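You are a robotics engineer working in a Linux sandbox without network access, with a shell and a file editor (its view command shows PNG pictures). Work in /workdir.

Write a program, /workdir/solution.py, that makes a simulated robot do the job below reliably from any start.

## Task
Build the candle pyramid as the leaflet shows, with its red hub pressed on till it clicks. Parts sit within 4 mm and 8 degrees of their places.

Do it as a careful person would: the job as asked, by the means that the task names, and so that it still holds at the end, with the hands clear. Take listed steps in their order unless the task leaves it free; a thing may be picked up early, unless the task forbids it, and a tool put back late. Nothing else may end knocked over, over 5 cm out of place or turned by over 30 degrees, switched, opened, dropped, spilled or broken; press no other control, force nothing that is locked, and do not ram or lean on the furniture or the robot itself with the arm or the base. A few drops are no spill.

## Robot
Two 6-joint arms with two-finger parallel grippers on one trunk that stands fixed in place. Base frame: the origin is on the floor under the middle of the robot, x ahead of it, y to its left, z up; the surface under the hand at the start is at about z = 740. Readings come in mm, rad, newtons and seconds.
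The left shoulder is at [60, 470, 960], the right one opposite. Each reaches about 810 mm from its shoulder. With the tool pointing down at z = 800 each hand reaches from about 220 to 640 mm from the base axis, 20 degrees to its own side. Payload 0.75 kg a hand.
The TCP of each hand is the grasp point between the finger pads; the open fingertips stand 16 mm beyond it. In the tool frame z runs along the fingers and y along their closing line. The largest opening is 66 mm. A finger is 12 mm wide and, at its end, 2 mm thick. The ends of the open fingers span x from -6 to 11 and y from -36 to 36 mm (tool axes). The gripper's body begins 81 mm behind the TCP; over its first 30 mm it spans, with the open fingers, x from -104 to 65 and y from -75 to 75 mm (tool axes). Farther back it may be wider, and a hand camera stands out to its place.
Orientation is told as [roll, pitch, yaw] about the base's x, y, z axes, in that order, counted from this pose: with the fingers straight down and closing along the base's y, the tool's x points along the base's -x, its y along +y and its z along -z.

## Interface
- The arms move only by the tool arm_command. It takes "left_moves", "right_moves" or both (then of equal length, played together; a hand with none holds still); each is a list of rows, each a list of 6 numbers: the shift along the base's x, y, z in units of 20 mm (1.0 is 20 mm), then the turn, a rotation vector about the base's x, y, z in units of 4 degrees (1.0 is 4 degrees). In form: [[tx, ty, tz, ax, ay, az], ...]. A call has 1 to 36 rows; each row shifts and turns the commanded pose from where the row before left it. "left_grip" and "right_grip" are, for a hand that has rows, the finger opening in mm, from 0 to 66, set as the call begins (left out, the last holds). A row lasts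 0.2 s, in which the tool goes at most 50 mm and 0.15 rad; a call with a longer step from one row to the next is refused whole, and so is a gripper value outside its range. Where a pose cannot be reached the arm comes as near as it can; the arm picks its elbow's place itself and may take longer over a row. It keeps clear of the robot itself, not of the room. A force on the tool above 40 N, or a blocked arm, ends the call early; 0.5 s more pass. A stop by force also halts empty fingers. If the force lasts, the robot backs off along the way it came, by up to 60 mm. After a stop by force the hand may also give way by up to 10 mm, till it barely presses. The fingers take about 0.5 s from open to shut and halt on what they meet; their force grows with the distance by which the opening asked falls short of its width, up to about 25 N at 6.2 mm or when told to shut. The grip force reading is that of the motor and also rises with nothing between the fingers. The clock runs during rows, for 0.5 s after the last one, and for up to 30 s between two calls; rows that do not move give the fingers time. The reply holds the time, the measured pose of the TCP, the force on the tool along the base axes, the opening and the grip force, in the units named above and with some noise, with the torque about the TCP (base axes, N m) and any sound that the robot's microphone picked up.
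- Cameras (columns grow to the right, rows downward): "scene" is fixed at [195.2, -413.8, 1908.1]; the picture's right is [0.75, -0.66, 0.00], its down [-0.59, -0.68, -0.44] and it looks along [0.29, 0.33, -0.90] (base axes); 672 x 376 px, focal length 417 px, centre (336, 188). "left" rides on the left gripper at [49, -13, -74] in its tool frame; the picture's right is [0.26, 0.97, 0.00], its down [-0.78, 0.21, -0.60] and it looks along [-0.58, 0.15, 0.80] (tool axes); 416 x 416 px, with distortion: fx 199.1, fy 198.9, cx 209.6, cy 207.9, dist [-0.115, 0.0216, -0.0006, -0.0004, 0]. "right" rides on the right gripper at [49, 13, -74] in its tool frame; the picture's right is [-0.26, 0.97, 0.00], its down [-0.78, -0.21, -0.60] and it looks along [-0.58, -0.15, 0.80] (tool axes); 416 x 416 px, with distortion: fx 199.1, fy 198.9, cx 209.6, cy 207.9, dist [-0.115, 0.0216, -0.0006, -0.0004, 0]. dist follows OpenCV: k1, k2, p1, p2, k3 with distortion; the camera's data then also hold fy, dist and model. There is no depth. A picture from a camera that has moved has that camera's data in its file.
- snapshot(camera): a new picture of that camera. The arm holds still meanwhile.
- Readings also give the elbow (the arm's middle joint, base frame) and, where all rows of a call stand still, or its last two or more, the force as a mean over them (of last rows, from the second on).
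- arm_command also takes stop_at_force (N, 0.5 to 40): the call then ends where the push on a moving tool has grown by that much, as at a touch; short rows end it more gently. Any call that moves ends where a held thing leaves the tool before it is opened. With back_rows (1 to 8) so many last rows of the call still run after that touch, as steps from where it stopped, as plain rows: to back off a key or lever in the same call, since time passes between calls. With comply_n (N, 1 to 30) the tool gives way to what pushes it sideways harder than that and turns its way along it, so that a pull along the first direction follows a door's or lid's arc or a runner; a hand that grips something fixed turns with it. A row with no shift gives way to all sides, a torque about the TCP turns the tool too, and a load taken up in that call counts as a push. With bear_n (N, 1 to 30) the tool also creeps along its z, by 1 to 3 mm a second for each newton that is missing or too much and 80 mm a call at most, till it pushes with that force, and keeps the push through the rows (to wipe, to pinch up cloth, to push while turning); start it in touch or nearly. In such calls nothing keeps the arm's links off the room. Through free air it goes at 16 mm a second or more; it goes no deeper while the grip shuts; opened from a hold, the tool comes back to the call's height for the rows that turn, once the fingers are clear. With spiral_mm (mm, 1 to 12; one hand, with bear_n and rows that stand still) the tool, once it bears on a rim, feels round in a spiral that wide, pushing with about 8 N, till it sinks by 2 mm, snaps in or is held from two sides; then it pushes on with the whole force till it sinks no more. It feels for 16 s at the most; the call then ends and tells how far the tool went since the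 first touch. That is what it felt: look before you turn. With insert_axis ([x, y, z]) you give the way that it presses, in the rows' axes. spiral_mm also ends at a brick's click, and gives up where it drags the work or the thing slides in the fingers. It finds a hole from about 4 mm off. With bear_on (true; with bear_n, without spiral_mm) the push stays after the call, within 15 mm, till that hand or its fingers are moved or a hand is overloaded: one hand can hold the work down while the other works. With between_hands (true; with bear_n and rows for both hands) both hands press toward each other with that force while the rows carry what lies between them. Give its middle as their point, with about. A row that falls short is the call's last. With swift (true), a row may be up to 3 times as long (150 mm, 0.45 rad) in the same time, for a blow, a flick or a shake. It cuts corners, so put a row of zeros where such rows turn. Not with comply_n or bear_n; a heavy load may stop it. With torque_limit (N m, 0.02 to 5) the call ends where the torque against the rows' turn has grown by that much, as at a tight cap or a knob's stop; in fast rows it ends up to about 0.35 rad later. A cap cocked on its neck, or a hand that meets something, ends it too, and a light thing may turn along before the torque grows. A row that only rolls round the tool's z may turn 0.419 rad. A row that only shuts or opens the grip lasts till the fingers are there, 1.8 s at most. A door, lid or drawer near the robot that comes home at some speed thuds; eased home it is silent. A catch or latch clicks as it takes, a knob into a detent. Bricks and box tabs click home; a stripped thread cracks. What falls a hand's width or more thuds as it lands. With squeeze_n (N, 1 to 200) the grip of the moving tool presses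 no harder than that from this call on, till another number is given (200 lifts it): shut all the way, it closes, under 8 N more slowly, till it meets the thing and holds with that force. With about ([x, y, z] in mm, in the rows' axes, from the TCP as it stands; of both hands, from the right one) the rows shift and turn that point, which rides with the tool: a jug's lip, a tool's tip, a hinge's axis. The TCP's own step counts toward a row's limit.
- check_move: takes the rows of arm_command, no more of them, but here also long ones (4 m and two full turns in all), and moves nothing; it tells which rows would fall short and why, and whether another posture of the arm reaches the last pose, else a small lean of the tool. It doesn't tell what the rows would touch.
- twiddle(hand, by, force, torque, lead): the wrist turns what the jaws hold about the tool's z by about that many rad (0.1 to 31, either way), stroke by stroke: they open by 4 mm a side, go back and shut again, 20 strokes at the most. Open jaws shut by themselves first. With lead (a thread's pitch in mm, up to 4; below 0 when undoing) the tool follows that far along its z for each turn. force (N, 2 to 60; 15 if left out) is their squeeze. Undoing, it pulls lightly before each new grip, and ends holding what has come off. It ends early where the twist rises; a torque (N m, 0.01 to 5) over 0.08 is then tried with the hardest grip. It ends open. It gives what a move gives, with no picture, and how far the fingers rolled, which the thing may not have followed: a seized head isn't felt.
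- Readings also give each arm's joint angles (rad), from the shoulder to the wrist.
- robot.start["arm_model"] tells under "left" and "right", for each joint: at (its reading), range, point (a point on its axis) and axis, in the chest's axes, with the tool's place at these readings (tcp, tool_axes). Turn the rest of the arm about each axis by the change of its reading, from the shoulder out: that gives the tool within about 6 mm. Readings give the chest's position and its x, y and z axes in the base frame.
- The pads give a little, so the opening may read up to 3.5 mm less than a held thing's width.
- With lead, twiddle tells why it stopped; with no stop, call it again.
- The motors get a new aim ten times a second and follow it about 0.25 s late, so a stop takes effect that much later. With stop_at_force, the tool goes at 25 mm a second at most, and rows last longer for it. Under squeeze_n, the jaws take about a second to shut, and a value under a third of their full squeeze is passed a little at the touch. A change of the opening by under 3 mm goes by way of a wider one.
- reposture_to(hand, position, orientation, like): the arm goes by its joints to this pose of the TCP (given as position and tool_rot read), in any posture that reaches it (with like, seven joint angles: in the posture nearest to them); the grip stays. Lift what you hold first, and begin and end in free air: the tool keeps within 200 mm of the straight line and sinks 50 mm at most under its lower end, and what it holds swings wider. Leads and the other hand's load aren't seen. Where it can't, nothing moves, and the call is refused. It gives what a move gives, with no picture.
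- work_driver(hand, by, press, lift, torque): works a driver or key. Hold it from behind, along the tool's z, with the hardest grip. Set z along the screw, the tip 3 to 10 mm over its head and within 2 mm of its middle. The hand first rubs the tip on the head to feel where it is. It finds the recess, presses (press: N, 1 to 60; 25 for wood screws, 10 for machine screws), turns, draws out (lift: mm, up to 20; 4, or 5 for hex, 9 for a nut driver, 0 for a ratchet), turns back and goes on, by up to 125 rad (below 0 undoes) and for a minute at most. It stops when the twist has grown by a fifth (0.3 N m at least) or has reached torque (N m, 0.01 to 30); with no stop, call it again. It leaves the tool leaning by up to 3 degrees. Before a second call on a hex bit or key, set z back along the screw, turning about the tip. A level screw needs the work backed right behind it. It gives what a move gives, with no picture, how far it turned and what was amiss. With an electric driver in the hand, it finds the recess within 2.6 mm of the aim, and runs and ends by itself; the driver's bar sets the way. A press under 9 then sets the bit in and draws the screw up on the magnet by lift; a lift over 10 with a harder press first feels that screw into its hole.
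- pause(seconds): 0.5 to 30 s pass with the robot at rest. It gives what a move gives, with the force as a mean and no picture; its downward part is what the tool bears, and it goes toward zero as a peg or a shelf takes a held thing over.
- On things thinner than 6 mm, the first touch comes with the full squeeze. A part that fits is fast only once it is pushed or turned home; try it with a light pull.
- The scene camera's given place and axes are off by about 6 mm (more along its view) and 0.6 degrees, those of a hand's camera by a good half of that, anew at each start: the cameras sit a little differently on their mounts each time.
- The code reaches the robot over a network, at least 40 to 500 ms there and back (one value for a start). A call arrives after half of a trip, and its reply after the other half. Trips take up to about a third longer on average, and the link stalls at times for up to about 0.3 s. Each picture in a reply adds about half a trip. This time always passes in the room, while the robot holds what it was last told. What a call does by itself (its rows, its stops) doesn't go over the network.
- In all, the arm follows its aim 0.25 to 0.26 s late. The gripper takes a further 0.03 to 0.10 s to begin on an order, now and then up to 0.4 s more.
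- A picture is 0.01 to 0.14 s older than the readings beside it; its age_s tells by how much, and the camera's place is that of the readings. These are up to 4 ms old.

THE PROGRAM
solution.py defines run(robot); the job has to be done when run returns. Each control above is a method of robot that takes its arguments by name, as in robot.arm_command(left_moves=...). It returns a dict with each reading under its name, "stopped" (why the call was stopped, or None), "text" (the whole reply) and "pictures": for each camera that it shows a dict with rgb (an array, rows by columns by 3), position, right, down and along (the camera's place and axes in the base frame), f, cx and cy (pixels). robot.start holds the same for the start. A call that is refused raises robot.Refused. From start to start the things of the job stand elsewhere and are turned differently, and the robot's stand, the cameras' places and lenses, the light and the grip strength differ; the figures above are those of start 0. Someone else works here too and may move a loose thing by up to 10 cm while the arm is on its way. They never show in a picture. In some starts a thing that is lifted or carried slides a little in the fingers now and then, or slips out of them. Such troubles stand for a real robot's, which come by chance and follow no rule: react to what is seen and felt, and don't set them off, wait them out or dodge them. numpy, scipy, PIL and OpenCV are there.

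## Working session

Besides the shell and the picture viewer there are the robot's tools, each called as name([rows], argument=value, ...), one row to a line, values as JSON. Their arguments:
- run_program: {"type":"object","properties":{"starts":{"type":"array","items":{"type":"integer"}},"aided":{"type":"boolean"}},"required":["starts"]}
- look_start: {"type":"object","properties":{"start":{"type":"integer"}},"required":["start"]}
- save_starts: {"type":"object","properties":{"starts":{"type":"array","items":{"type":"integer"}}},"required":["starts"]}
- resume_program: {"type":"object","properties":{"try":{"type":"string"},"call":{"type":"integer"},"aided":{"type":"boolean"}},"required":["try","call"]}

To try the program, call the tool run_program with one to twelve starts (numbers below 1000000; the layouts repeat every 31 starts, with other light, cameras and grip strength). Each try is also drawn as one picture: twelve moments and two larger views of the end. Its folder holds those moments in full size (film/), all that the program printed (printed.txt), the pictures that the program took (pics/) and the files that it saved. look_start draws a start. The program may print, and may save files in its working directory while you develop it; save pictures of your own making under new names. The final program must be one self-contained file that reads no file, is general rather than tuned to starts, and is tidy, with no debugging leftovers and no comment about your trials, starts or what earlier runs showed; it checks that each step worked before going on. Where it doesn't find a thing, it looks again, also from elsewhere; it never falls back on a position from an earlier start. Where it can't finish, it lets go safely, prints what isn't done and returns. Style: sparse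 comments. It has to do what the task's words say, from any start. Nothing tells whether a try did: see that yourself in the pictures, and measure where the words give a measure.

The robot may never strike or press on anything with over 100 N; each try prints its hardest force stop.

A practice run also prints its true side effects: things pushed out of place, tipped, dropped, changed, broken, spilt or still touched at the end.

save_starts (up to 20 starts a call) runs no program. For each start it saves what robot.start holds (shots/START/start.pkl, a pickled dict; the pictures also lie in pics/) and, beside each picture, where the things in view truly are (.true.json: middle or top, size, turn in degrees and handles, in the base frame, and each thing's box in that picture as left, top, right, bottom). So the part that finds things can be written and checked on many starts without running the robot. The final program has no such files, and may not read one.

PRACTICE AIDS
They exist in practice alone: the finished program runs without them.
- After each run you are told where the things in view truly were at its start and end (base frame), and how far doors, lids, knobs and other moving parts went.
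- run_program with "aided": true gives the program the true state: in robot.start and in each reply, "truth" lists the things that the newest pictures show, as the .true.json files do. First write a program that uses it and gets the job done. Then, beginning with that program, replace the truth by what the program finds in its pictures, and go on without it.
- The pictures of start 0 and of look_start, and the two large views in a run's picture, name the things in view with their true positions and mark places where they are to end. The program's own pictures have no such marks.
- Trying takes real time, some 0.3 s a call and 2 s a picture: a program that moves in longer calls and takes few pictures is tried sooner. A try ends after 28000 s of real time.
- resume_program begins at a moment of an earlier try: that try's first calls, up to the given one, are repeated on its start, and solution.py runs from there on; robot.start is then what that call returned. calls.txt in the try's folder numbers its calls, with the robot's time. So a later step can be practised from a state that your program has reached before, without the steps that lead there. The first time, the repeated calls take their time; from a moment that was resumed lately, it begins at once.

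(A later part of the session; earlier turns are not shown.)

```bash
cd /workdir; ls; wc -l src/*; cat src/a_math.py src/b_shape.py src/c_parts.py
```

```text
__pycache__
an1.py
an2.py
an3.py
an4.py
an5.py
ba.py
cal_005_start0.pkl
cal_007_start3.pkl
cal_007_start40.pkl
cal_007_start52.pkl
cal_011_start5.pkl
cal_011_start7.pkl
col_012_start62.npz
col_012_start81.npz
col_013_start109.npz
col_013_start110.npz
col_013_start113.npz
col_013_start116.npz
col_013_start97.npz
colours.txt
dev.py
devrun.py
ev1.py
g2.pkl
jl.py
kin.py
lay.py
lay.txt
lay2.py
mkcal.py
mont.py
o.sh
pf.py
pics
rep.py
runs
sh.py
shots
sim0.py
solution.py
src
start0
t1.py
t10.py
t11.py
t12.py
t13.py
t14.py
t15.py
t16.py
t17.py
t18.py
t19.py
t2.py
t20.py
t21.py
t22.py
t23.py
t24.py
t3.py
t4.py
t5.py
t6.py
t7.py
t8.py
t9.py
train.py
v
xlib.py
zo.py
  146 src/a_math.py
  173 src/b_shape.py
   81 src/c_parts.py
  280 src/d_vision.py
  228 src/e_filter.py
  130 src/f_detect.py
  115 src/g_world.py
  269 src/h_motion.py
   93 src/i_plan.py
  116 src/j_handle.py
 1631 total
"""Builds the candle pyramid with two soft arms.

Every part has a 3D model whose outline is fitted to the pictures.  One Kalman filter holds the poses of all parts
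and the errors of both arms, so each picture also calibrates the robot.  While one hand sets a part, the other
watches from the side.
"""
import functools
import itertools

import cv2
import numpy as np
from scipy.sparse.csgraph import dijkstra
from scipy.spatial import ConvexHull

DEG = np.pi / 180
EX, EY, EZ = np.eye(3)
TABLE_Z = 740.0
HANDS = ("left", "right")
OTHER = {"left": "right", "right": "left"}
norm = np.linalg.norm
cv2.setNumThreads(1)


# ---------------------------------------------------------------- poses

def vec(*values):
    return np.array(values, float)


def unit(v):
    return v / max(norm(v), 1e-12)


def cross(a, b):
    return vec(a[1] * b[2] - a[2] * b[1], a[2] * b[0] - a[0] * b[2], a[0] * b[1] - a[1] * b[0])


def skew(v):
    return np.array([[0, -v[2], v[1]], [v[2], 0, -v[0]], [-v[1], v[0], 0]], float)


def rot(w):
    return cv2.Rodrigues(np.asarray(w, float))[0]


def rotvec(R):
    w = vec(R[2, 1] - R[1, 2], R[0, 2] - R[2, 0], R[1, 0] - R[0, 1]) / 2
    s, c = norm(w), (np.trace(R) - 1) / 2
    if s < 1e-4 and c < 0:
        return cv2.Rodrigues(np.ascontiguousarray(R))[0].ravel()
    return w * (np.arctan2(s, c) / s if s > 1e-12 else 1.0)


def spin(axis, a):
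    """Rotation matrices about a coordinate axis, for one angle or many."""
    j, k = (axis + 1) % 3, (axis + 2) % 3
    R = np.zeros(np.shape(a) + (3, 3))
    R[..., axis, axis] = 1
    R[..., j, j] = R[..., k, k] = np.cos(a)
    R[..., k, j] = np.sin(a)
    R[..., j, k] = -R[..., k, j]
    return R


def rot_x(a):
    return spin(0, a)


def rot_y(a):
    return spin(1, a)


def rot_z(a):
    return spin(2, a)


def wrap(a, period=2 * np.pi):
    return (a + period / 2) % period - period / 2


def heading(v):
    return np.arctan2(v[1], v[0])


def level(a):
    return np.stack([np.cos(a), np.sin(a), 0 * a], -1)


def angle_between(a, b):
    return np.arctan2(norm(cross(a, b)), a @ b)


def turn_onto(a, b):
    return rot(unit(cross(a, b)) * angle_between(a, b))


class Pose:
    """One rigid pose, or an array of them."""
    __slots__ = ("p", "R")

    def __init__(self, p=(0, 0, 0), R=None):
        self.p = np.array(p, float)
        self.R = np.eye(3) if R is None else R
        if self.p.ndim > 1 or self.R.ndim > 2:
            count = np.broadcast_shapes(self.p.shape[:-1], self.R.shape[:-2])
            self.p, self.R = np.broadcast_to(self.p, count + (3,)), np.broadcast_to(self.R, count + (3, 3))

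    def __mul__(self, other):
        return Pose(self.p + (self.R @ other.p[..., None])[..., 0], self.R @ other.R)

    def __getitem__(self, index):
        return Pose(self.p[index], self.R[index])

    def __call__(self, points):
        return np.asarray(points, float) @ self.R.swapaxes(-1, -2) + (self.p[..., None, :] if self.p.ndim > 1 else self.p)

    def inv(self):
        return Pose(-(self.p[..., None, :] @ self.R)[..., 0, :], self.R.swapaxes(-1, -2))

    def local(self, points):
        return (np.asarray(points, float) - self.p) @ self.R

    def shifted(self, d):
        return Pose(self.p + d, self.R)

    def moved(self, twist):
        return Pose(self.p + twist[:3], rot(twist[3:]) @ self.R)

    def twist_to(self, other):
        return np.concatenate([other.p - self.p, rotvec(other.R @ self.R.T)])

    def tilt(self):
        return angle_between(self.R[:, 2], EZ)


def lever(arm):
    """Carries a twist to a point that lies `arm` away."""
    M = np.eye(6)
    M[:3, 3:] = -skew(arm)
    return M


def in_axes(R):
    M = np.zeros((6, 6))
    M[:3, :3] = M[3:, 3:] = R
    return M


# ---------------------------------------------------------------- solids

TABLE, WOOD, DARK, BRASS, CREAM, RED, GREEN, RACK, BLACK, PALE, ANY = range(11)


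class Lathe:
    """A solid of revolution; the profile lists (radius, height, material from here on), anticlockwise."""

    def __init__(self, profile, xy=(0, 0)):
        rows, material = [], None
        for row in profile:
            material = row[2] if len(row) > 2 else material
            rows.append((row[0], row[1], material))
        self.r, self.z, material = np.array(rows, float).T
        self.material = material[:-1].astype(int)
        self.origin = vec(*xy, 0)
        self.dr, self.dz = np.diff(self.r), np.diff(self.z)
        self.flat = np.abs(self.dz) < 1e-6
        self.slope = self.dr / np.where(self.flat, 1, self.dz)
        self.centre = self.origin + EZ * (self.z.min() + self.z.max()) / 2
        self.radius = np.hypot(self.r, self.z - self.centre[2]).max()

    def cast(self, eye, rays):
        o = eye - self.origin
        dx, dy, dz = rays[:, :1], rays[:, 1:2], rays[:, 2:]
        r_eye = self.r[:-1] + self.slope * (o[2] - self.z[:-1])
        a = dx * dx + dy * dy - (self.slope * dz) ** 2
        b = o[0] * dx + o[1] * dy - r_eye * self.slope * dz
        c = o[0] ** 2 + o[1] ** 2 - r_eye ** 2
        with np.errstate(all="ignore"):
            t = c / (np.sign(self.dz) * np.sqrt(b * b - a * c) - b)
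            s = (o[2] + t * dz - self.z[:-1]) / self.dz
            f = self.flat
            if f.any():
                t[:, f] = tf = (self.z[:-1][f] - o[2]) / dz
                s[:, f] = (np.hypot(o[0] + tf * dx, o[1] + tf * dy) - self.r[:-1][f]) / self.dr[f]
            t = np.where((s >= 0) & (s <= 1) & (t > 1), t, np.inf)
        return t.min(1), self.material[t.argmin(1)]

    def edges(self, eye, step):
        o = eye - self.origin
        rho, phi = np.hypot(o[0], o[1]) + 1e-9, heading(o)
        need = self.dz * self.r[:-1] + self.dr * (o[2] - self.z[:-1])
        points, tangents = [], []
        for i in np.flatnonzero(np.abs(need) < np.abs(self.dz) * rho):
            n = max(1, round(np.hypot(self.dr[i], self.dz[i]) / step))
            s = (np.arange(n)[:, None] + 0.5) / n
            half = np.arccos(need[i] / (self.dz[i] * rho))
            for out in (level(phi + half), level(phi - half)):
                along = out * self.dr[i] + EZ * self.dz[i]
                points.append(out * self.r[i] + EZ * self.z[i] + s * along)
                tangents.append(np.broadcast_to(along, (n, 3)))
        last = len(self.dz) - 1
        for i in np.flatnonzero(self.r > 0.8):
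            n = max(12, int(2 * np.pi * self.r[i] / step))
            a = np.arange(n) * 2 * np.pi / n
            below, above = max(i - 1, 0), min(i, last)
            front = [self.dz[k] * rho * np.cos(a) > need[k] for k in (below, above)]
            plain = below != above and self.material[below] == self.material[above]
            a = a[front[0] ^ front[1] if plain else front[0] | front[1]] + phi
            c, s = np.cos(a), np.sin(a)
            points.append(np.stack([self.r[i] * c, self.r[i] * s, 0 * a + self.z[i]], 1))
            tangents.append(np.stack([-s, c, 0 * a], 1))
        return np.concatenate(points) + self.origin, np.concatenate(tangents)

    def distance(self, points):
        d = points - self.origin
        r, z = np.hypot(d[:, :1], d[:, 1:2]) - self.r[:-1], d[:, 2:] - self.z[:-1]
        s = np.clip((r * self.dr + z * self.dz) / (self.dr ** 2 + self.dz ** 2), 0, 1)
        gap = np.hypot(r - s * self.dr, z - s * self.dz).min(1)
        inside = (((z > 0) != (z > self.dz)) & (r < self.slope * z)).sum(1) % 2 == 1
        return np.where(inside, -gap, gap)

    def corners(self):
        ring = np.array([level(a) for a in np.arange(12) * np.pi / 6])
        return np.concatenate([ring * r + EZ * z for r, z in zip(self.r, self.z)]) + self.origin


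class Convex:
    def __init__(self, points, material):
        self.points = np.array(points, float)
        hull = ConvexHull(self.points)
        _, first, face = np.unique(hull.equations.round(3) + 0.0, axis=0, return_index=True, return_inverse=True)
        face = face.ravel()
        self.normals, self.offsets = hull.equations[first, :3], hull.equations[first, 3]
        lines = [(np.delete(tri, k), (face[i], face[j])) for i, tri in enumerate(hull.simplices)
                 for k, j in enumerate(hull.neighbors[i]) if face[i] < face[j]]
        self.ends = self.points[np.array([line[0] for line in lines])]
        self.faces = np.array([line[1] for line in lines])
        self.material = material
        self.centre = (self.points.min(0) + self.points.max(0)) / 2
        self.radius = norm(self.points - self.centre, axis=1).max()

    def cast(self, eye, rays):
        rate = rays @ self.normals.T
        with np.errstate(all="ignore"):
            t = -(self.normals @ eye + self.offsets) / rate
        enter, leave = np.where(rate < 0, t, -np.inf).max(1), np.where(rate > 0, t, np.inf).min(1)
        return np.where((enter <= leave) & (enter > 0), enter, np.inf), np.full(len(rays), self.material)

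    def edges(self, eye, step):
        front = (self.normals @ eye + self.offsets > 0)[self.faces]
        ends = self.ends[front[:, 0] ^ front[:, 1]]
        along = ends[:, 1] - ends[:, 0]
        count = np.round(norm(along, axis=1) / step + 0.2).astype(int)
        line = np.repeat(np.arange(len(ends)), count)
        s = (np.arange(len(line)) - (np.cumsum(count) - count)[line] + 0.5) / count[line]
        return ends[line, 0] + s[:, None] * along[line], along[line]

    def distance(self, points):
        return (points @ self.normals.T + self.offsets).max(1)

    def corners(self):
        return self.points


def box(x, y, z, material, pose=Pose()):
    return Convex(pose(list(itertools.product(x, y, z))), material)


def spot(radius, z, xy=(0, 0), material=DARK):
    return Lathe([(radius, z + 0.05, material), (0, z + 0.05)], xy)


class Shape:
    def __init__(self, *pieces):
        self.pieces = pieces
        self.materials = {int(m) for piece in pieces for m in np.ravel(piece.material)}
        self.corners = np.concatenate([piece.corners() for piece in pieces])
        self.centre = (self.corners.min(0) + self.corners.max(0)) / 2
        self.radius = norm(self.corners - self.centre, axis=1).max() * 1.02

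    def skin(self):
        """Points spread over the surface."""
        eyes = self.centre + 1000 * np.array([*itertools.product((-1, 1), repeat=3), EX, EY, EZ])
        points = np.concatenate([piece.edges(eye, 4)[0] for piece in self.pieces for eye in eyes])
        return points[np.unique((points / 7).round(), axis=0, return_index=True)[1]]

    def distance(self, points, limit):
        """Distance of each point from the solid, exact up to its limit."""
        result = limit.copy()
        for piece in self.pieces:
            near = np.flatnonzero(norm(points - piece.centre, axis=1) - piece.radius < result)
            if len(near):
                result[near] = np.minimum(result[near], piece.distance(points[near]))
        return result


def passes(ball, eye, rays):
    d = ball.centre - eye
    gap = d @ d - ball.radius ** 2
    return np.flatnonzero(rays @ d > (np.sqrt(gap) if gap > 0 else -np.inf))


def cast(scene, eye, rays):
    """Distance, scene index and material that each unit ray meets first; the scene lists (shape, pose)."""
    depth = np.full(len(rays), np.inf)
    owner, material = np.full(len(rays), -1), np.full(len(rays), ANY)
    for k, (shape, pose) in enumerate(scene):
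        o, local = pose.local(eye), rays @ pose.R
        near = passes(shape, o, local)
        local = local[near]
        for piece in shape.pieces if len(near) else ():
            some = passes(piece, o, local)
            if len(some):
                t, m = piece.cast(o, local[some])
                nearer = t < depth[near[some]]
                hit = near[some][nearer]
                depth[hit], owner[hit], material[hit] = t[nearer], k, m[nearer]
    return depth, owner, material


# ---------------------------------------------------------------- the parts (mm, z up as they stand)

PIXEL_ORIGIN = -0.5


def ring(radius, first, count=3):
    return [radius * level(first * DEG + 2 * np.pi * k / count)[:2] for k in range(count)]


PILLAR_HOLES, CUPS = ring(72, 90), ring(80, 30)
BASE = Shape(
    Lathe([(0, 0, WOOD), (97, 0), (100, 3), (100, 16), (96.7, 20), (0, 20)]),
    Lathe([(8.8, 20, BRASS), (8.8, 40), (5.4, 40, DARK), (0, 40)]),
    *[spot(4.1, 20, xy) for xy in PILLAR_HOLES],
    *[Lathe([(14.5, 20, BRASS), (16, 22.2), (9.3, 22.2), (9.3, 36.5), (7.3, 36.5, DARK), (0, 36.5)], xy) for xy in CUPS])
PILLAR = Shape(Lathe([(0, 0, CREAM), (2, 0), (3.8, 3), (3.8, 12), (8, 12), (8, 26), (6.5, 29), (7.5, 36), (7.5, 81, RED), (7.5, 92, CREAM),
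                      (7.5, 138), (6.5, 145), (8, 148), (8, 162), (3.8, 162), (3.8, 171), (2, 174), (0, 174)]))
YOKE = Shape(
    Lathe([(0, 0, GREEN), (15, 0), (15, 10), (6.7, 10, DARK), (0, 10)]),
    *[Lathe([(0, 0, GREEN), (10, 0), (10, 10), (5.5, 10, DARK), (0, 10)], xy) for xy in PILLAR_HOLES],
    *[box((12, 65), (-6.1, 6.1), (0.5, 9.5), GREEN, Pose(R=rot_z(heading(xy)))) for xy in PILLAR_HOLES])


TREE_HOLES = ring(34, 0)
TURNTABLE = Shape(
    Lathe([(0, 0, BRASS), (3, 0), (3.8, 1), (3.8, 24), (0, 24)]),
    Lathe([(0, 24, CREAM), (52, 24), (52, 27, RED), (52, 33.7, CREAM), (52, 37), (0, 37)]),
    Lathe([(0, 37, CREAM), (7, 37), (7, 101.5), (6, 104), (7.3, 116), (4.7, 124.4), (0, 124.4)]),
    Lathe([(0, 124.4, BRASS), (3.7, 124.4), (3.7, 196), (2.3, 196), (2.3, 205), (1, 208), (0, 208)]),
    *[spot(7.2, 37, xy) for xy in TREE_HOLES])
TREE = Shape(Lathe([(0, 0, CREAM), (5.8, 0), (6.8, 1), (6.8, 16, GREEN), (14, 16), (14, 23.6), (6.5, 34), (11, 34), (4, 47.5), (8, 47.5),
                    (0.6, 64), (0, 64)]))
CANDLE = Shape(Lathe([(0, 0, RED), (6, 0), (7, 1), (7, 68), (2, 75), (0, 75)]))
SLOT_RADIUS = 20.5
HUB = Shape(Lathe([(0, 0, RED), (30, 0), (30, 26), (0, 26)]),
            *[box((SLOT_RADIUS - 4.5, SLOT_RADIUS + 4.5), (-3, 3), (25.9, 26.05), DARK, Pose(R=rot_z(k * np.pi / 3))) for k in range(6)])
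VANE = Shape(
    box((-6, 40), (-4, 4), (0, 8), CREAM), box((-4.2, 4.2), (-2.7, 2.7), (-17, 0), CREAM),
    Convex(Pose((0, 0, 4), rot_x(35 * DEG))([(x, side * y, z) for x, y in ((36, 5), (104, 22), (108.5, 20.5), (110, 17))
                                             for side in (-1, 1) for z in (-1.3, 1.3)]), CREAM))
RACKS = [Shape(box((-x / 2, x / 2), (-y / 2, y / 2), (0, z), RACK)) for x, y, z in ((252, 64, 26), (296, 44, 16), (300, 53, 24))]
LEAFLET = Shape(box((0, 3), (-210, 210), (0, 297), PALE, Pose(R=rot_y(30 * DEG))))


@functools.lru_cache(16)
def fingers(width):
    blade = vec((-1.5, 0, 16), (8.05, 0, 16), (-1.5, 2.55, 16), (8.05, 2.55, 16),
                (-21.9, 5.7, -40), (19.5, 5.7, -40), (-21.9, 26.7, -40), (19.5, 26.7, -40))
    return Shape(*[Convex((blade + EY * width / 2) * (1, side, 1), BLACK) for side in (-1, 1)])


@functools.lru_cache(16)
def hand_body(width):
    root = vec((-22.5, 5, -39), (21, 5, -39), (-22.5, 27, -39), (21, 28, -39),
               (-30, 6, -56), (29, 6, -52), (-30, 30, -56), (29, 31, -52),
               (-28, 6, -74), (24, 6, -74), (-28, 29, -74), (24, 29, -74))
    return Shape(*[Convex((root + EY * width / 2) * (1, side, 1), BLACK) for side in (-1, 1)],
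                 box((-30, 22), (-77, 77), (-97, -72), BLACK), box((-36, 22), (-30, 30), (-230, -97), BLACK),
                 box((-114, -36), (-25, 25), (-136, -97), BLACK))


@functools.lru_cache(16)
def hand_balls(width):
    """The gripper as balls (x, y, z, radius), with a margin that grows away from the fingertips."""
    balls = [(52, y, -79, 19) for y in (-13, 13)] + [(32, 0, -86, 14), (-52, 0, -124, 18), (-10, 0, -115, 38), (-10, 0, -152, 42)]
    balls += [(x, y, -84, 19) for x in (-17, 8) for y in np.linspace(-64, 64, 7)]
    balls += [(x, y, -116, 24) for x in (-97, -76) for y in (-11, 11)]
    for back in (1.8, 7, 14, 24, 36, 51, 68):
        r = min(1.4 + 0.18 * back, 14)
        balls += [(x, side * (width / 2 + min(0.1 * back, 6) + r), 16 - back, r) for side in (-1, 1)
                  for x in np.linspace(-1.5 - 0.365 * back + 0.8 * r, 8.05 + 0.25 * back - 0.8 * r, 3)]
    return np.array(balls)


CAMERA_BODY = Shape(box((26, 70), (-34, 34), (-104, -62), BLACK))
UPPER_LINK, LOWER_LINK = Shape(box((-45, 45), (-45, 45), (0, 345), BLACK)), Shape(box((-42, 42), (-42, 42), (-100, 300), BLACK))
STAND_EDGE = 178, 838
STAND = Shape(box((-400, STAND_EDGE[0]), (-640, 640), (0, STAND_EDGE[1]), BLACK),
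              *[Lathe([(0, 836, BLACK), (105, 836), (75, 900), (60, 1010), (0, 1010)], (60, y)) for y in (-470, 470)])
```

```bash
cd /workdir; cat src/d_vision.py src/e_filter.py
```

```text
# ---------------------------------------------------------------- pictures

LEVELS = 40
# Clusters of each material: weight, then mean and spread of colour_features, with the table taken as white.
COLOURS = [
    (TABLE, 0.05, (0.09, -0.17, -0.88), (0.08, 0.09, 0.32)),
    (TABLE, 0.26, (0.02, -0.05, -0.40), (0.06, 0.06, 0.21)),
    (TABLE, 0.69, (-0.01, 0.01, -0.01), (0.06, 0.06, 0.16)),
    (WOOD, 0.88, (1.03, -0.86, -0.52), (0.10, 0.14, 0.24)),
    (WOOD, 0.12, (0.54, -0.25, -0.02), (0.20, 0.19, 0.23)),
    (BRASS, 0.41, (1.53, -2.23, -1.73), (0.32, 0.49, 0.17)),
    (BRASS, 0.38, (0.91, -2.25, -1.19), (0.12, 0.45, 0.22)),
    (BRASS, 0.21, (0.54, -1.08, -0.45), (0.22, 0.47, 0.34)),
    (CREAM, 0.19, (0.33, -0.70, -0.08), (0.07, 0.10, 0.18)),
    (CREAM, 0.30, (0.21, -0.50, 0.16), (0.06, 0.10, 0.13)),
    (CREAM, 0.50, (0.13, -0.35, 0.35), (0.06, 0.10, 0.13)),
    (RED, 0.51, (3.32, -0.42, -1.50), (0.34, 0.20, 0.32)),
    (RED, 0.32, (2.58, -0.19, -0.69), (0.32, 0.09, 0.20)),
    (RED, 0.17, (1.22, -0.03, -0.13), (0.60, 0.09, 0.28)),
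    (GREEN, 0.36, (-1.51, -1.50, -1.53), (0.19, 0.19, 0.33)),
    (GREEN, 0.40, (-1.29, -1.10, -0.84), (0.13, 0.13, 0.20)),
    (GREEN, 0.24, (-0.73, -0.56, -0.49), (0.26, 0.23, 0.34)),
    (RACK, 0.82, (0.86, -0.75, -1.15), (0.14, 0.18, 0.36)),
    (RACK, 0.18, (0.47, -0.27, -0.50), (0.15, 0.13, 0.31)),
    (BLACK, 0.48, (0.20, -0.22, -2.02), (0.12, 0.13, 0.31)),
    (BLACK, 0.52, (0.07, -0.02, -1.70), (0.09, 0.12, 0.57)),
    (PALE, 1.00, (0.01, 0.10, 0.45), (0.06, 0.06, 0.14)),
]


def colour_features(balanced):
    r, g, b = np.moveaxis(np.log(balanced + 0.06), -1, 0)
    return np.stack([2 * (r - g), 2 * (b - g), (r + g + b) / 3], -1)


def material_table():
    """How likely each material is for each white-balanced colour."""
    axis = ((np.arange(LEVELS) + 0.5) / LEVELS) ** 2 * 2.8
    x = colour_features(np.stack(np.meshgrid(axis, axis, axis, indexing="ij"), -1).reshape(-1, 3))
    table = np.zeros((len(x), ANY), np.float32)
    for material, weight, mean, spread in COLOURS:
        table[:, material] += weight * (1 + (((x - mean) / spread) ** 2).sum(1) / 6) ** -4.5 / np.prod(spread)
    table /= table.sum(1, keepdims=True)
    table[:, DARK] = table[:, BLACK]
    return table


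class Picture:
    materials = material_table()

    def __init__(self, name, data):
        self.name = name
        self.rgb = np.asarray(data["rgb"])[..., :3].astype(np.float32)
        self.size = np.array(self.rgb.shape[1::-1])
        self.f = vec(data["f"], data.get("fy", data["f"]))
        self.c = vec(data["cx"], data["cy"]) + PIXEL_ORIGIN
        self.dist = np.array(data.get("dist", [0] * 5), float)
        u, _, vt = np.linalg.svd(np.array([data["right"], data["down"], data["along"]], float).T)
        self.told = self.pose = Pose(data["position"], u @ vt)
        self.white = vec(130, 130, 130)

    def pixels(self, flat):
        """From points of the ideal image plane to pixels."""
        k1, k2, p1, p2, k3 = self.dist
        x, y = flat[..., 0], flat[..., 1]
        r2 = x * x + y * y
        gain = 1 + r2 * (k1 + r2 * (k2 + r2 * k3))
        return np.stack([x * gain + 2 * p1 * x * y + p2 * (r2 + 2 * x * x),
                         y * gain + 2 * p2 * x * y + p1 * (r2 + 2 * y * y)], -1) * self.f + self.c

    def project(self, points):
        local = self.pose.local(points)
        return self.pixels(np.clip(local[..., :2] / np.maximum(local[..., 2:], 1), -3, 3))

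    def inside(self, uv, margin=3):
        return ((uv > margin) & (uv < self.size - 1 - margin)).all(-1)

    def rays_flat(self, flat):
        d = np.concatenate([flat, np.ones((len(flat), 1))], 1)
        return d / norm(d, axis=1, keepdims=True) @ self.pose.R.T

    def rays(self, uv):
        uv = np.asarray(uv, float).reshape(-1, 2)
        flat = (uv - self.c) / self.f
        for _ in range(12 if self.dist.any() else 0):
            flat = flat + (uv - self.pixels(flat)) / self.f
        return self.rays_flat(flat)

    def on_plane(self, uv, z):
        d = self.rays(uv)
        return self.pose.p + d * ((z - self.pose.p[2]) / np.minimum(d[:, 2:], -1e-3))

    def sample(self, uv):
        uv = uv.astype(np.float32)
        return cv2.remap(self.rgb, uv[..., 0], uv[..., 1], cv2.INTER_CUBIC, borderMode=cv2.BORDER_REPLICATE)

    def table_colour(self):
        grid = np.stack(np.meshgrid(np.arange(240, 680, 12), np.arange(-580, 580, 12), [TABLE_Z]), -1).reshape(-1, 3)
        uv = self.project(grid)
        u, v = uv[self.inside(uv)].astype(int).T
        rgb = self.rgb[v, u]
        grey = rgb[(rgb.min(1) > 0.68 * rgb.max(1)) & (rgb[:, 1] > 60) & (rgb[:, 1] < 215)]
        if len(grey) < 150:
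            return None
        return np.median(grey / grey[:, 1:2], 0) * np.percentile(grey[:, 1], 65)

    def classify(self, rgb):
        """Index into the table of materials."""
        k = (np.sqrt(np.maximum(rgb, 0) / (2.8 * self.white).astype(np.float32)) * LEVELS).astype(int)
        k = np.minimum(k, LEVELS - 1)
        return (k[..., 0] * LEVELS + k[..., 1]) * LEVELS + k[..., 2]

    def codes(self):
        return self.classify(self.rgb)

    def chance(self, material):
        return Picture.materials[:, material][self.codes]

    def lookup(self, image, points, outside=0.0):
        """Values of an image of this size where the points appear."""
        uv = self.project(points).astype(np.float32).reshape(-1, points.shape[-2], 2)
        return np.concatenate([cv2.remap(image, part, None, cv2.INTER_LINEAR, borderValue=outside)
                               for part in np.split(uv, range(30000, len(uv), 30000))]).reshape(points.shape[:-1])

    def coarse_rays(self):
        """Rays in the camera's axes, for every third pixel."""
        return self.rays(np.stack(np.meshgrid(*[np.arange(1, n, 3) for n in self.size]), -1)) @ self.pose.R

    def owners(self, scene):
        """For every third pixel, the index of the solid that it shows, or -1."""
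        return cast(scene, self.pose.p, self.coarse_rays @ self.pose.R.T)[1].reshape((self.size[1] + 1) // 3, -1)


class Outline:
    """The visible borders between materials on one solid of a scene, as the picture should show them."""

    def __init__(self, pic, scene, index, spacing=3.0):
        shape, pose = scene[index]
        eye = pose.local(pic.pose.p)
        step = [spacing * max(norm(piece.centre - eye), 60) / pic.f[0] for piece in shape.pieces]
        edges = [piece.edges(eye, s) for piece, s in zip(shape.pieces, step)]
        points, tangents = (np.concatenate(part) for part in zip(*edges))
        to_camera = pic.pose.inv() * pose
        local, along = to_camera(points), tangents @ to_camera.R.T
        flat = local[:, :2] / np.maximum(local[:, 2:], 1)
        keep = (local[:, 2] > 15) & pic.inside(pic.pixels(flat), 5)
        points, local, along, flat = points[keep], local[keep], along[keep], flat[keep]
        along = along[:, :2] - flat * along[:, 2:]
        normals = along[:, ::-1] * (1, -1) / (norm(along, axis=1, keepdims=True) + 1e-12)
        probes = flat + normals * vec(-1.3, -0.25, 0.25, 1.3)[:, None, None] / pic.f[0]
        depth, owner, material = (a.reshape(4, -1) for a in cast(scene, pic.pose.p, pic.rays_flat(probes.reshape(-1, 2))))
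        distance = norm(local, axis=1)
        own = (owner[1:3] == index) & (np.abs(depth[1:3] - distance) < 4 + 0.02 * distance)
        flip = own[1] & (~own[0] | (material[1] == DARK))
        normals[flip] *= -1
        material[:, flip], owner[:, flip], depth[:, flip] = material[::-1, flip], owner[::-1, flip], depth[::-1, flip]
        plain = (material[2] == material[3]) & (material[0] != material[2]) & ((material[0] == material[1]) | (owner[0] != index))
        in_front = (depth[2] > distance - 4 - 0.02 * distance) & (material[2] != BLACK) & (material[0] != BLACK)
        keep = own.any(0) & np.where(material[1] == BLACK, (owner[2] < 0) & (owner[3] < 0), (material[1] != material[2]) & plain & in_front)
        self.points, self.flat, self.normals = points[keep], flat[keep], normals[keep]
        self.inner, self.outer = material[1, keep], material[2, keep]
        self.offsets, self.strength = np.zeros((2, 2, len(self.points)))

    def search(self, pic, reach):
        """Looks along each normal for such a border; keeps the two best places."""
        n = len(self.points)
        if not n:
            return
        reach = int(np.ceil(2 * reach))
        t = np.arange(-reach - 6, reach + 7) / 2
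        side = self.normals[:, ::-1] * (1, -1) / pic.f[0]
        line = self.flat[:, None] + self.normals[:, None] * t[:, None] / pic.f[0]
        rgb = (pic.sample(pic.pixels(line + 0.6 * side[:, None])) + pic.sample(pic.pixels(line - 0.6 * side[:, None]))) / 2
        codes = pic.classify(rgb)
        inner = Picture.materials[codes, self.inner[:, None]]
        known = (self.outer != ANY)[:, None]
        outer = np.where(known, Picture.materials[codes, np.minimum(self.outer, ANY - 1)[:, None]], 1 - inner)
        m = 2 * reach + 1
        before = np.maximum(inner[:, 2:2 + m], inner[:, 4:4 + m])
        after = np.maximum(outer[:, 8:8 + m], outer[:, 10:10 + m])
        leaves = 1 - np.minimum(inner[:, 8:8 + m], inner[:, 10:10 + m])
        light = rgb.mean(2) + 8
        darker = np.clip(3 - 3 * np.minimum(light[:, 8:8 + m], light[:, 10:10 + m]) / light[:, 3:3 + m], 0, 1)
        hole = self.outer == DARK
        self.unlit = (light[:, reach + 2:reach + 11].max(1) < 0.36 * pic.white.mean()) & (self.inner != BLACK)
        after[hole] = leaves[hole] = darker[hole]
        colour = rgb / pic.white.astype(np.float32)
        colour = colour - 0.6 * colour.mean(2, keepdims=True)
        slope = norm(colour[:, 2:] - colour[:, :-2], axis=2)
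        low, mid, high = slope[:, 4:4 + m], slope[:, 5:5 + m], slope[:, 6:6 + m]
        score = np.minimum(mid / 0.06, 1) * np.sqrt(before * (0.7 * after + 0.3 * leaves)) * (mid >= low) * (mid > high)
        score = score * (0.75 + 0.25 * mid / (mid.max(1, keepdims=True) + 1e-6))
        rows = np.arange(n)
        for k in range(2):
            best = score.argmax(1)
            a, b, c = low[rows, best], mid[rows, best], high[rows, best]
            self.offsets[k] = t[best + 6] + np.clip(0.25 * (c - a) / np.maximum(2 * b - a - c, 1e-6), -0.3, 0.3)
            self.strength[k] = score[rows, best]
            score[rows, best] = 0
        self.strength[self.strength < 0.25] = 0

    def misfit(self, camera, pose, f, scale):
        """Residuals in pixels, their weights, and their slopes for a twist of the solid about its origin."""
        arms = self.points @ pose.R.T
        local = camera.local(arms + pose.p)
        z = np.maximum(local[:, 2:], 5)
        flat = local[:, :2] / z
        both = ((flat - self.flat) * self.normals).sum(1) * f - self.offsets
        fit = self.strength / (1 + (both / scale) ** 2) ** 2
        pick = fit[1] > fit[0]
        g = np.concatenate([self.normals, -(self.normals * flat).sum(1, keepdims=True)], 1) * f / z @ camera.R.T
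        return np.where(pick, both[1], both[0]), fit.max(0), np.concatenate([g, np.cross(arms, g)], 1)

    def slide(self, pic, reach):
        """Coarse search: the shift in the picture at which the outline best encloses its colours."""
        reach = int(reach)
        pad, side = reach + 8, 2 * reach + 1
        score = np.zeros((side, side), np.float32)
        plain = np.flatnonzero(self.inner != DARK)
        plain = plain[::1 + len(plain) // 120]
        for material in set(self.inner[plain]):
            chance = np.pad(cv2.GaussianBlur(pic.chance(material), (0, 0), 1.2), pad, mode="edge")
            some = plain[self.inner[plain] == material]
            for way in (-1, 1):
                for u, v in pic.pixels(self.flat[some] + way * 2.2 * self.normals[some] / pic.f[0]).round().astype(int) + 8:
                    score -= way * chance[v:v + side, u:u + side]
        steps = np.arange(-reach, reach + 1)
        score = score / max(len(plain), 1) - 0.12 * (steps ** 2 + steps[:, None] ** 2) / reach ** 2
        shift = steps[list(np.unravel_index(score.argmax(), score.shape)[::-1])]
        uv = pic.pixels(self.flat)
        moved = pic.rays(uv + shift) @ pic.pose.R
        self.offsets = np.tile(((moved[:, :2] / moved[:, 2:] - self.flat) * self.normals).sum(1) * pic.f[0], (2, 1))
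        self.strength = np.ones_like(self.offsets)


class Fit:
    """One solid of a scene fitted to a picture; `spread` is the covariance of its pose relative to the camera."""

    def __init__(self, pic, scene, index, spread):
        scene = list(scene)
        shape, start = scene[index]
        self.pose, self.count, self.support = start, 0, 0.0
        outline = Outline(pic, scene, index)
        if len(outline.points) < 8:
            return
        slopes = outline.misfit(pic.pose, start, pic.f[0], 1)[2]
        self.doubt = doubt = np.sqrt(((slopes @ spread) * slopes).sum(1).mean())
        stages = [None, 7, 4, 2] if doubt > 2.5 else [6, 3, 2] if doubt > 1.2 else [3, 2]
        prior, drawn = np.linalg.inv(spread), start
        for reach in stages:
            if norm(self.pose(shape.corners[::5]) - drawn(shape.corners[::5]), axis=1).max() > 0.8:
                scene[index], drawn = (shape, self.pose), self.pose
                outline = Outline(pic, scene, index)
                if len(outline.points) < 8:
                    return
            if reach:
                outline.search(pic, reach)
            else:
                outline.slide(pic, min(4.5 * doubt, 70))
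            for k in range(4 if reach else 2):
                r, w, slopes = outline.misfit(pic.pose, self.pose, pic.f[0], max(0.8, reach / (1.2 + k)) if reach else 200)
                w = w * (4 / max(1, reach - 2) if reach else 0.05)
                # Blur and lighting widen or narrow a whole outline a little; that offset is left free.
                common, total = slopes.T @ w, w.sum() + 30
                self.weight = slopes.T * w @ slopes - np.outer(common, common) / total
                self.pull = common * (w @ r) / total - slopes.T @ (w * r)
                step = np.linalg.solve(self.weight + prior, self.pull - prior @ start.twist_to(self.pose))
                self.pose, self.pull = self.pose.moved(step), self.pull - self.weight @ step
        borne_out = (w > 0) & (np.abs(r) < 1)
        self.outline, self.count = outline, int((borne_out | ~outline.unlit).sum())
        self.support = borne_out.sum() / max(self.count, 0.6 * len(r))

    @property
    def evidence(self):
        """How much the picture speaks for (above 0) or against the solid being here."""
        return (self.support - 0.62) * np.clip((self.count - 10) / 30, 0, 1)


# ---------------------------------------------------------------- what is known

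def variances(mm, degrees):
    return np.diag(np.concatenate([np.broadcast_to(mm, 3), np.broadcast_to(degrees, 3) * DEG]) ** 2)


class Filter:
    """The joint covariance of all nodes."""

    def __init__(self):
        self.nodes, self.cov = [], np.zeros((0, 0))

    def add(self, node, cov):
        n = len(self.cov)
        self.cov = np.pad(self.cov, (0, len(cov)))
        self.cov[n:, n:] = cov
        self.nodes.append(node)
        return slice(n, len(self.cov))

    def relative(self, camera, node):
        return node.slopes() - lever(node.pose.p - camera.pose.p) @ camera.slopes()

    def spread(self, camera, node):
        slopes = self.relative(camera, node)
        return slopes @ self.cov @ slopes.T

    def update(self, camera, node, fit):
        seen_from, done = camera.pose, np.zeros(len(self.cov))
        ray = fit.pose(node.shape.centre) - seen_from.p
        floor = variances(0.1 + 0.0005 * norm(ray), 0.1)
        floor[:3, :3] += np.outer(ray, ray) * 0.003 ** 2
        to_origin = lever(fit.pose.p - seen_from.p - ray)
        soften = np.linalg.inv(np.eye(6) + fit.weight @ to_origin @ floor @ to_origin.T)
        weight, pull = soften @ fit.weight, soften @ fit.pull
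        for _ in range(3):
            back = seen_from * camera.pose.inv()
            slopes = in_axes(back.R) @ self.relative(camera, node)
            gap = (back * node.pose).twist_to(fit.pose) + slopes @ done
            gain = self.cov @ slopes.T @ np.linalg.inv(np.eye(6) + weight @ slopes @ self.cov @ slopes.T)
            change = gain @ (weight @ gap + pull) - done
            done += change
            for other in self.nodes:
                other.correct(change[other.index])
            if np.abs(slopes[3:] @ change).max() < 0.003:
                break
        self.cov -= gain @ weight @ slopes @ self.cov
        self.cov = (self.cov + self.cov.T) / 2


class Node:
    """Something whose pose relative to its parent is estimated."""

    def __init__(self, known, local, cov, parent=None):
        self.known, self.local, self.parent = known, local, parent
        self.index = known.add(self, cov)

    @property
    def pose(self):
        return self.parent.pose * self.local if self.parent else self.local

    def own_slopes(self):
        return np.eye(6)

    def slopes(self):
        if self.parent:
            R = self.parent.pose.R
            slopes = lever(R @ self.local.p) @ self.parent.slopes()
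        else:
            R, slopes = np.eye(3), np.zeros((6, len(self.known.cov)))
        slopes[:, self.index] += in_axes(R) @ self.own_slopes()
        return slopes

    def correct(self, change):
        self.local = self.local.moved(change)

    def loosen(self, cov):
        self.known.cov[self.index, self.index] += cov

    def put(self, parent, local, cov):
        self.parent, self.local = parent, local
        self.known.cov[self.index], self.known.cov[:, self.index] = 0, 0
        self.loosen(cov)


# ---------------------------------------------------------------- the arms

JOINT_LOW = vec(-3.0, -1.75, 0.45, -2.95, 0.25, -2.95)
JOINT_HIGH = vec(3.0, 1.17, 3.0, 2.95, 2.12, 2.95)
UPPER_ARM, FOREARM, HAND = vec(59.55, 0, 300), 300.0, 199.8
DOWN = np.diag([-1.0, 1, -1])
MOUNTS = {"left": Pose((48.85, -13.1, -73.3), rot(vec(-31.13, -23.98, 72.5) * DEG)),
          "right": Pose((48.2, 12.6, -74.1), rot(vec(-25.68, -33.38, 100.85) * DEG))}


def tool_axes(azimuth, tilt, roll=0.0):
    """The tool leaning from straight down toward an azimuth; with no roll its camera is on the lower side."""
    return rot_z(azimuth) @ rot_y(-np.asarray(tilt)) @ rot_z(roll) @ DOWN


class Arm(Node):
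    """The tool's true pose: the read joint angles plus offsets, on a stand of its own, plus a small drift."""
    DRIFT = variances(0.8, 0.15)

    def __init__(self, known, name, reading):
        self.name, self.sign = name, -1 if name == "left" else 1
        self.shoulder = vec(60, -470 * self.sign, 960)
        self.offsets, self.drift = np.zeros(6), np.zeros(6)
        self.q = self.joints_in(reading)
        cov = np.diag(np.concatenate([(vec(1, 1.2, 1.2, 2.5, 2.5, 2.5) * DEG) ** 2, np.diag(self.DRIFT)]))
        super().__init__(known, None, cov, Node(known, Pose(self.shoulder), variances(5, 0.35)))
        self.camera = Node(known, MOUNTS[name], variances(3, 0.35), self)
        self.held = None
        # The command leads each joint by its sag, and by its friction in the direction of travel.
        self.sag, self.friction = vec(0, -0.004, -0.015, 0, 0, 0), vec(0.005, 0.012, 0.01, 0.003, 0.003, 0.003)
        self.lead_cov = np.tile(np.diag([0.008, 0.002]) ** 2, (6, 1, 1))
        self.aim, self.way = self.q + self.sag, np.zeros(6)
        self.command = Pose(self.read_pose(self.aim).p, DOWN)
        self.read(reading)

    def links(self, q):
        """Joint frames, elbow, wrist and tool, from the shoulder."""
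        q = np.moveaxis(q, -1, 0)
        frames = [rot_z(self.sign * q[0])]
        for axis, angle in ((1, q[1]), (1, q[2]), (2, self.sign * q[3]), (1, q[4]), (2, self.sign * q[5])):
            frames.append(frames[-1] @ spin(axis, angle))
        elbow = frames[1] @ UPPER_ARM
        wrist = elbow + frames[2][..., 2] * FOREARM
        return frames, elbow, wrist, Pose(wrist + frames[5][..., 2] * HAND, frames[5])

    def read_pose(self, q):
        return self.links(q)[3].shifted(self.shoulder)

    def inverse(self, pose):
        x, y, z = np.moveaxis(pose.p - pose.R[..., 2] * HAND - self.shoulder, -1, 0)
        r, upper, kink = np.hypot(x, y), norm(UPPER_ARM), np.arctan2(UPPER_ARM[0], UPPER_ARM[2])
        bend = np.arccos(np.clip((r * r + z * z - upper ** 2 - FOREARM ** 2) / (2 * upper * FOREARM), -1, 1))
        swing = np.arctan2(y, x)
        lean = np.arctan2(r, z) - np.arctan2(FOREARM * np.sin(bend), upper + FOREARM * np.cos(bend)) - kink
        M = (rot_z(swing) @ rot_y(lean + bend + kink)).swapaxes(-1, -2) @ pose.R
        return np.stack([self.sign * swing, lean, bend + kink, self.sign * np.arctan2(M[..., 1, 2], M[..., 0, 2]),
                         np.arccos(np.clip(M[..., 2, 2], -1, 1)), self.sign * np.arctan2(M[..., 2, 1], -M[..., 2, 0])], -1)

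    def solve(self, pose):
        """The joint readings at which the tool truly has this pose."""
        return self.inverse((self.parent.pose.inv() * pose).moved(-self.drift).shifted(self.shoulder)) - self.offsets

    def pose_at(self, q):
        return self.parent.pose * self.links(q + self.offsets)[3].moved(self.drift)

    def joints_in(self, reading):
        return np.delete(reading[self.name + "_joint angles"], 2)

    def read(self, reading):
        q = self.joints_in(reading)
        keep = np.exp(-norm(q - self.q) - 0.05 * (q != self.q).any())
        rows, cov = slice(self.index.start + 6, self.index.stop), self.known.cov
        cov[rows] *= keep
        cov[:, rows] *= keep
        cov[rows, rows] += (1.003 - keep ** 2) * self.DRIFT
        self.q, self.drift = q, self.drift * keep
        self.width, self.force = reading[self.name + "_width"], np.array(reading[self.name + "_wrist_force"])
        self.correct(np.zeros(12))

    def correct(self, change):
        self.offsets, self.drift = self.offsets + change[:6], self.drift + change[6:]
        self.local = self.links(self.q + self.offsets)[3].moved(self.drift)

    def own_slopes(self):
        frames, elbow, wrist, tool = self.links(self.q + self.offsets)
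        axes = np.array([R[:, k] * (self.sign if k == 2 else 1) for R, k in zip(frames, (2, 1, 1, 2, 1, 2))])
        pivots = np.array([0 * elbow, 0 * elbow, elbow, wrist, wrist, wrist])
        return np.hstack([np.hstack([np.cross(axes, tool.p - pivots), axes]).T, np.eye(6)])

    @property
    def shape(self):
        return fingers(self.width)

    def solids(self, viewer):
        """What this arm, its fingers aside, hides from a camera."""
        frames, elbow, _, _ = self.links(self.q + self.offsets)
        solids = [(hand_body(self.width), self.pose)]
        if viewer != self.name:
            solids += [(CAMERA_BODY, self.pose), (UPPER_LINK, self.parent.pose * Pose(R=frames[1])),
                       (LOWER_LINK, self.parent.pose * Pose(elbow, frames[2]))]
        return solids

    def balls(self, q, width, load=None):
        """Centres and radii of balls that cover the arm, the hand and its load (shape, pose in the tool)."""
        _, elbow, wrist, tool = self.links(q + self.offsets)
        hand = hand_balls(width)
        if load:
            skin = load[1](load[0].skin)
            hand = np.vstack([hand, np.hstack([skin, np.ones((len(skin), 1))])])
        upper, fore = np.linspace(0.7, 1, 3)[:, None], np.linspace(0.15, 1, 7)[:, None]
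        centres = np.concatenate([elbow[:, None] * upper, elbow[:, None] + (wrist - elbow)[:, None] * fore, tool(hand[:, :3])], 1)
        return self.parent.pose(centres), np.concatenate([[55] * 3, [44] * 7, hand[:, 3]])

    def rows(self, path):
        """Command rows that take the joints along a path of readings."""
        rows, at = [], self.q
        for q in path:
            way = np.sign(q - at) * (np.abs(q - at) > 0.0008)
            at = np.where(way != 0, q, at)
            self.aim = np.where(way != 0, q + self.sag + way * self.friction, self.aim)
            self.way = np.where(way != 0, way, self.way)
            twist = self.command.twist_to(self.read_pose(self.aim))
            count = int(max(norm(twist[:3]) / 48, norm(twist[3:]) / 0.145)) + 1
            rows += [twist / count / np.repeat([20, 4 * DEG], 3)] * count
            self.command = self.command.moved(twist)
        return rows

    def learn_lead(self, before):
        """After a free move: corrects sag and friction by where each joint came to rest."""
        travel = norm((self.q - before)[1:5])
        lead = self.inverse(self.command) - self.q
        for j in range(6):
            cov = self.lead_cov[j]
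            cov += np.diag([0.0008 ** 2 + (0.012 * travel) ** 2, 0.0002 ** 2 + (0.002 * travel) ** 2])
            beyond = lead[j] - self.sag[j]
            moved = (self.q[j] - before[j]) * self.way[j] > 0.002
            if moved or abs(beyond) > self.friction[j]:
                slope = vec(1, self.way[j] if moved else np.sign(beyond))
                gain = cov @ slope / (slope @ cov @ slope + 0.001 ** 2)
                change = gain * (beyond - slope[1] * self.friction[j])
                self.sag[j], self.friction[j] = self.sag[j] + change[0], np.clip(self.friction[j] + change[1], 0.001, 0.02)
                cov -= np.outer(gain, slope @ cov)
```

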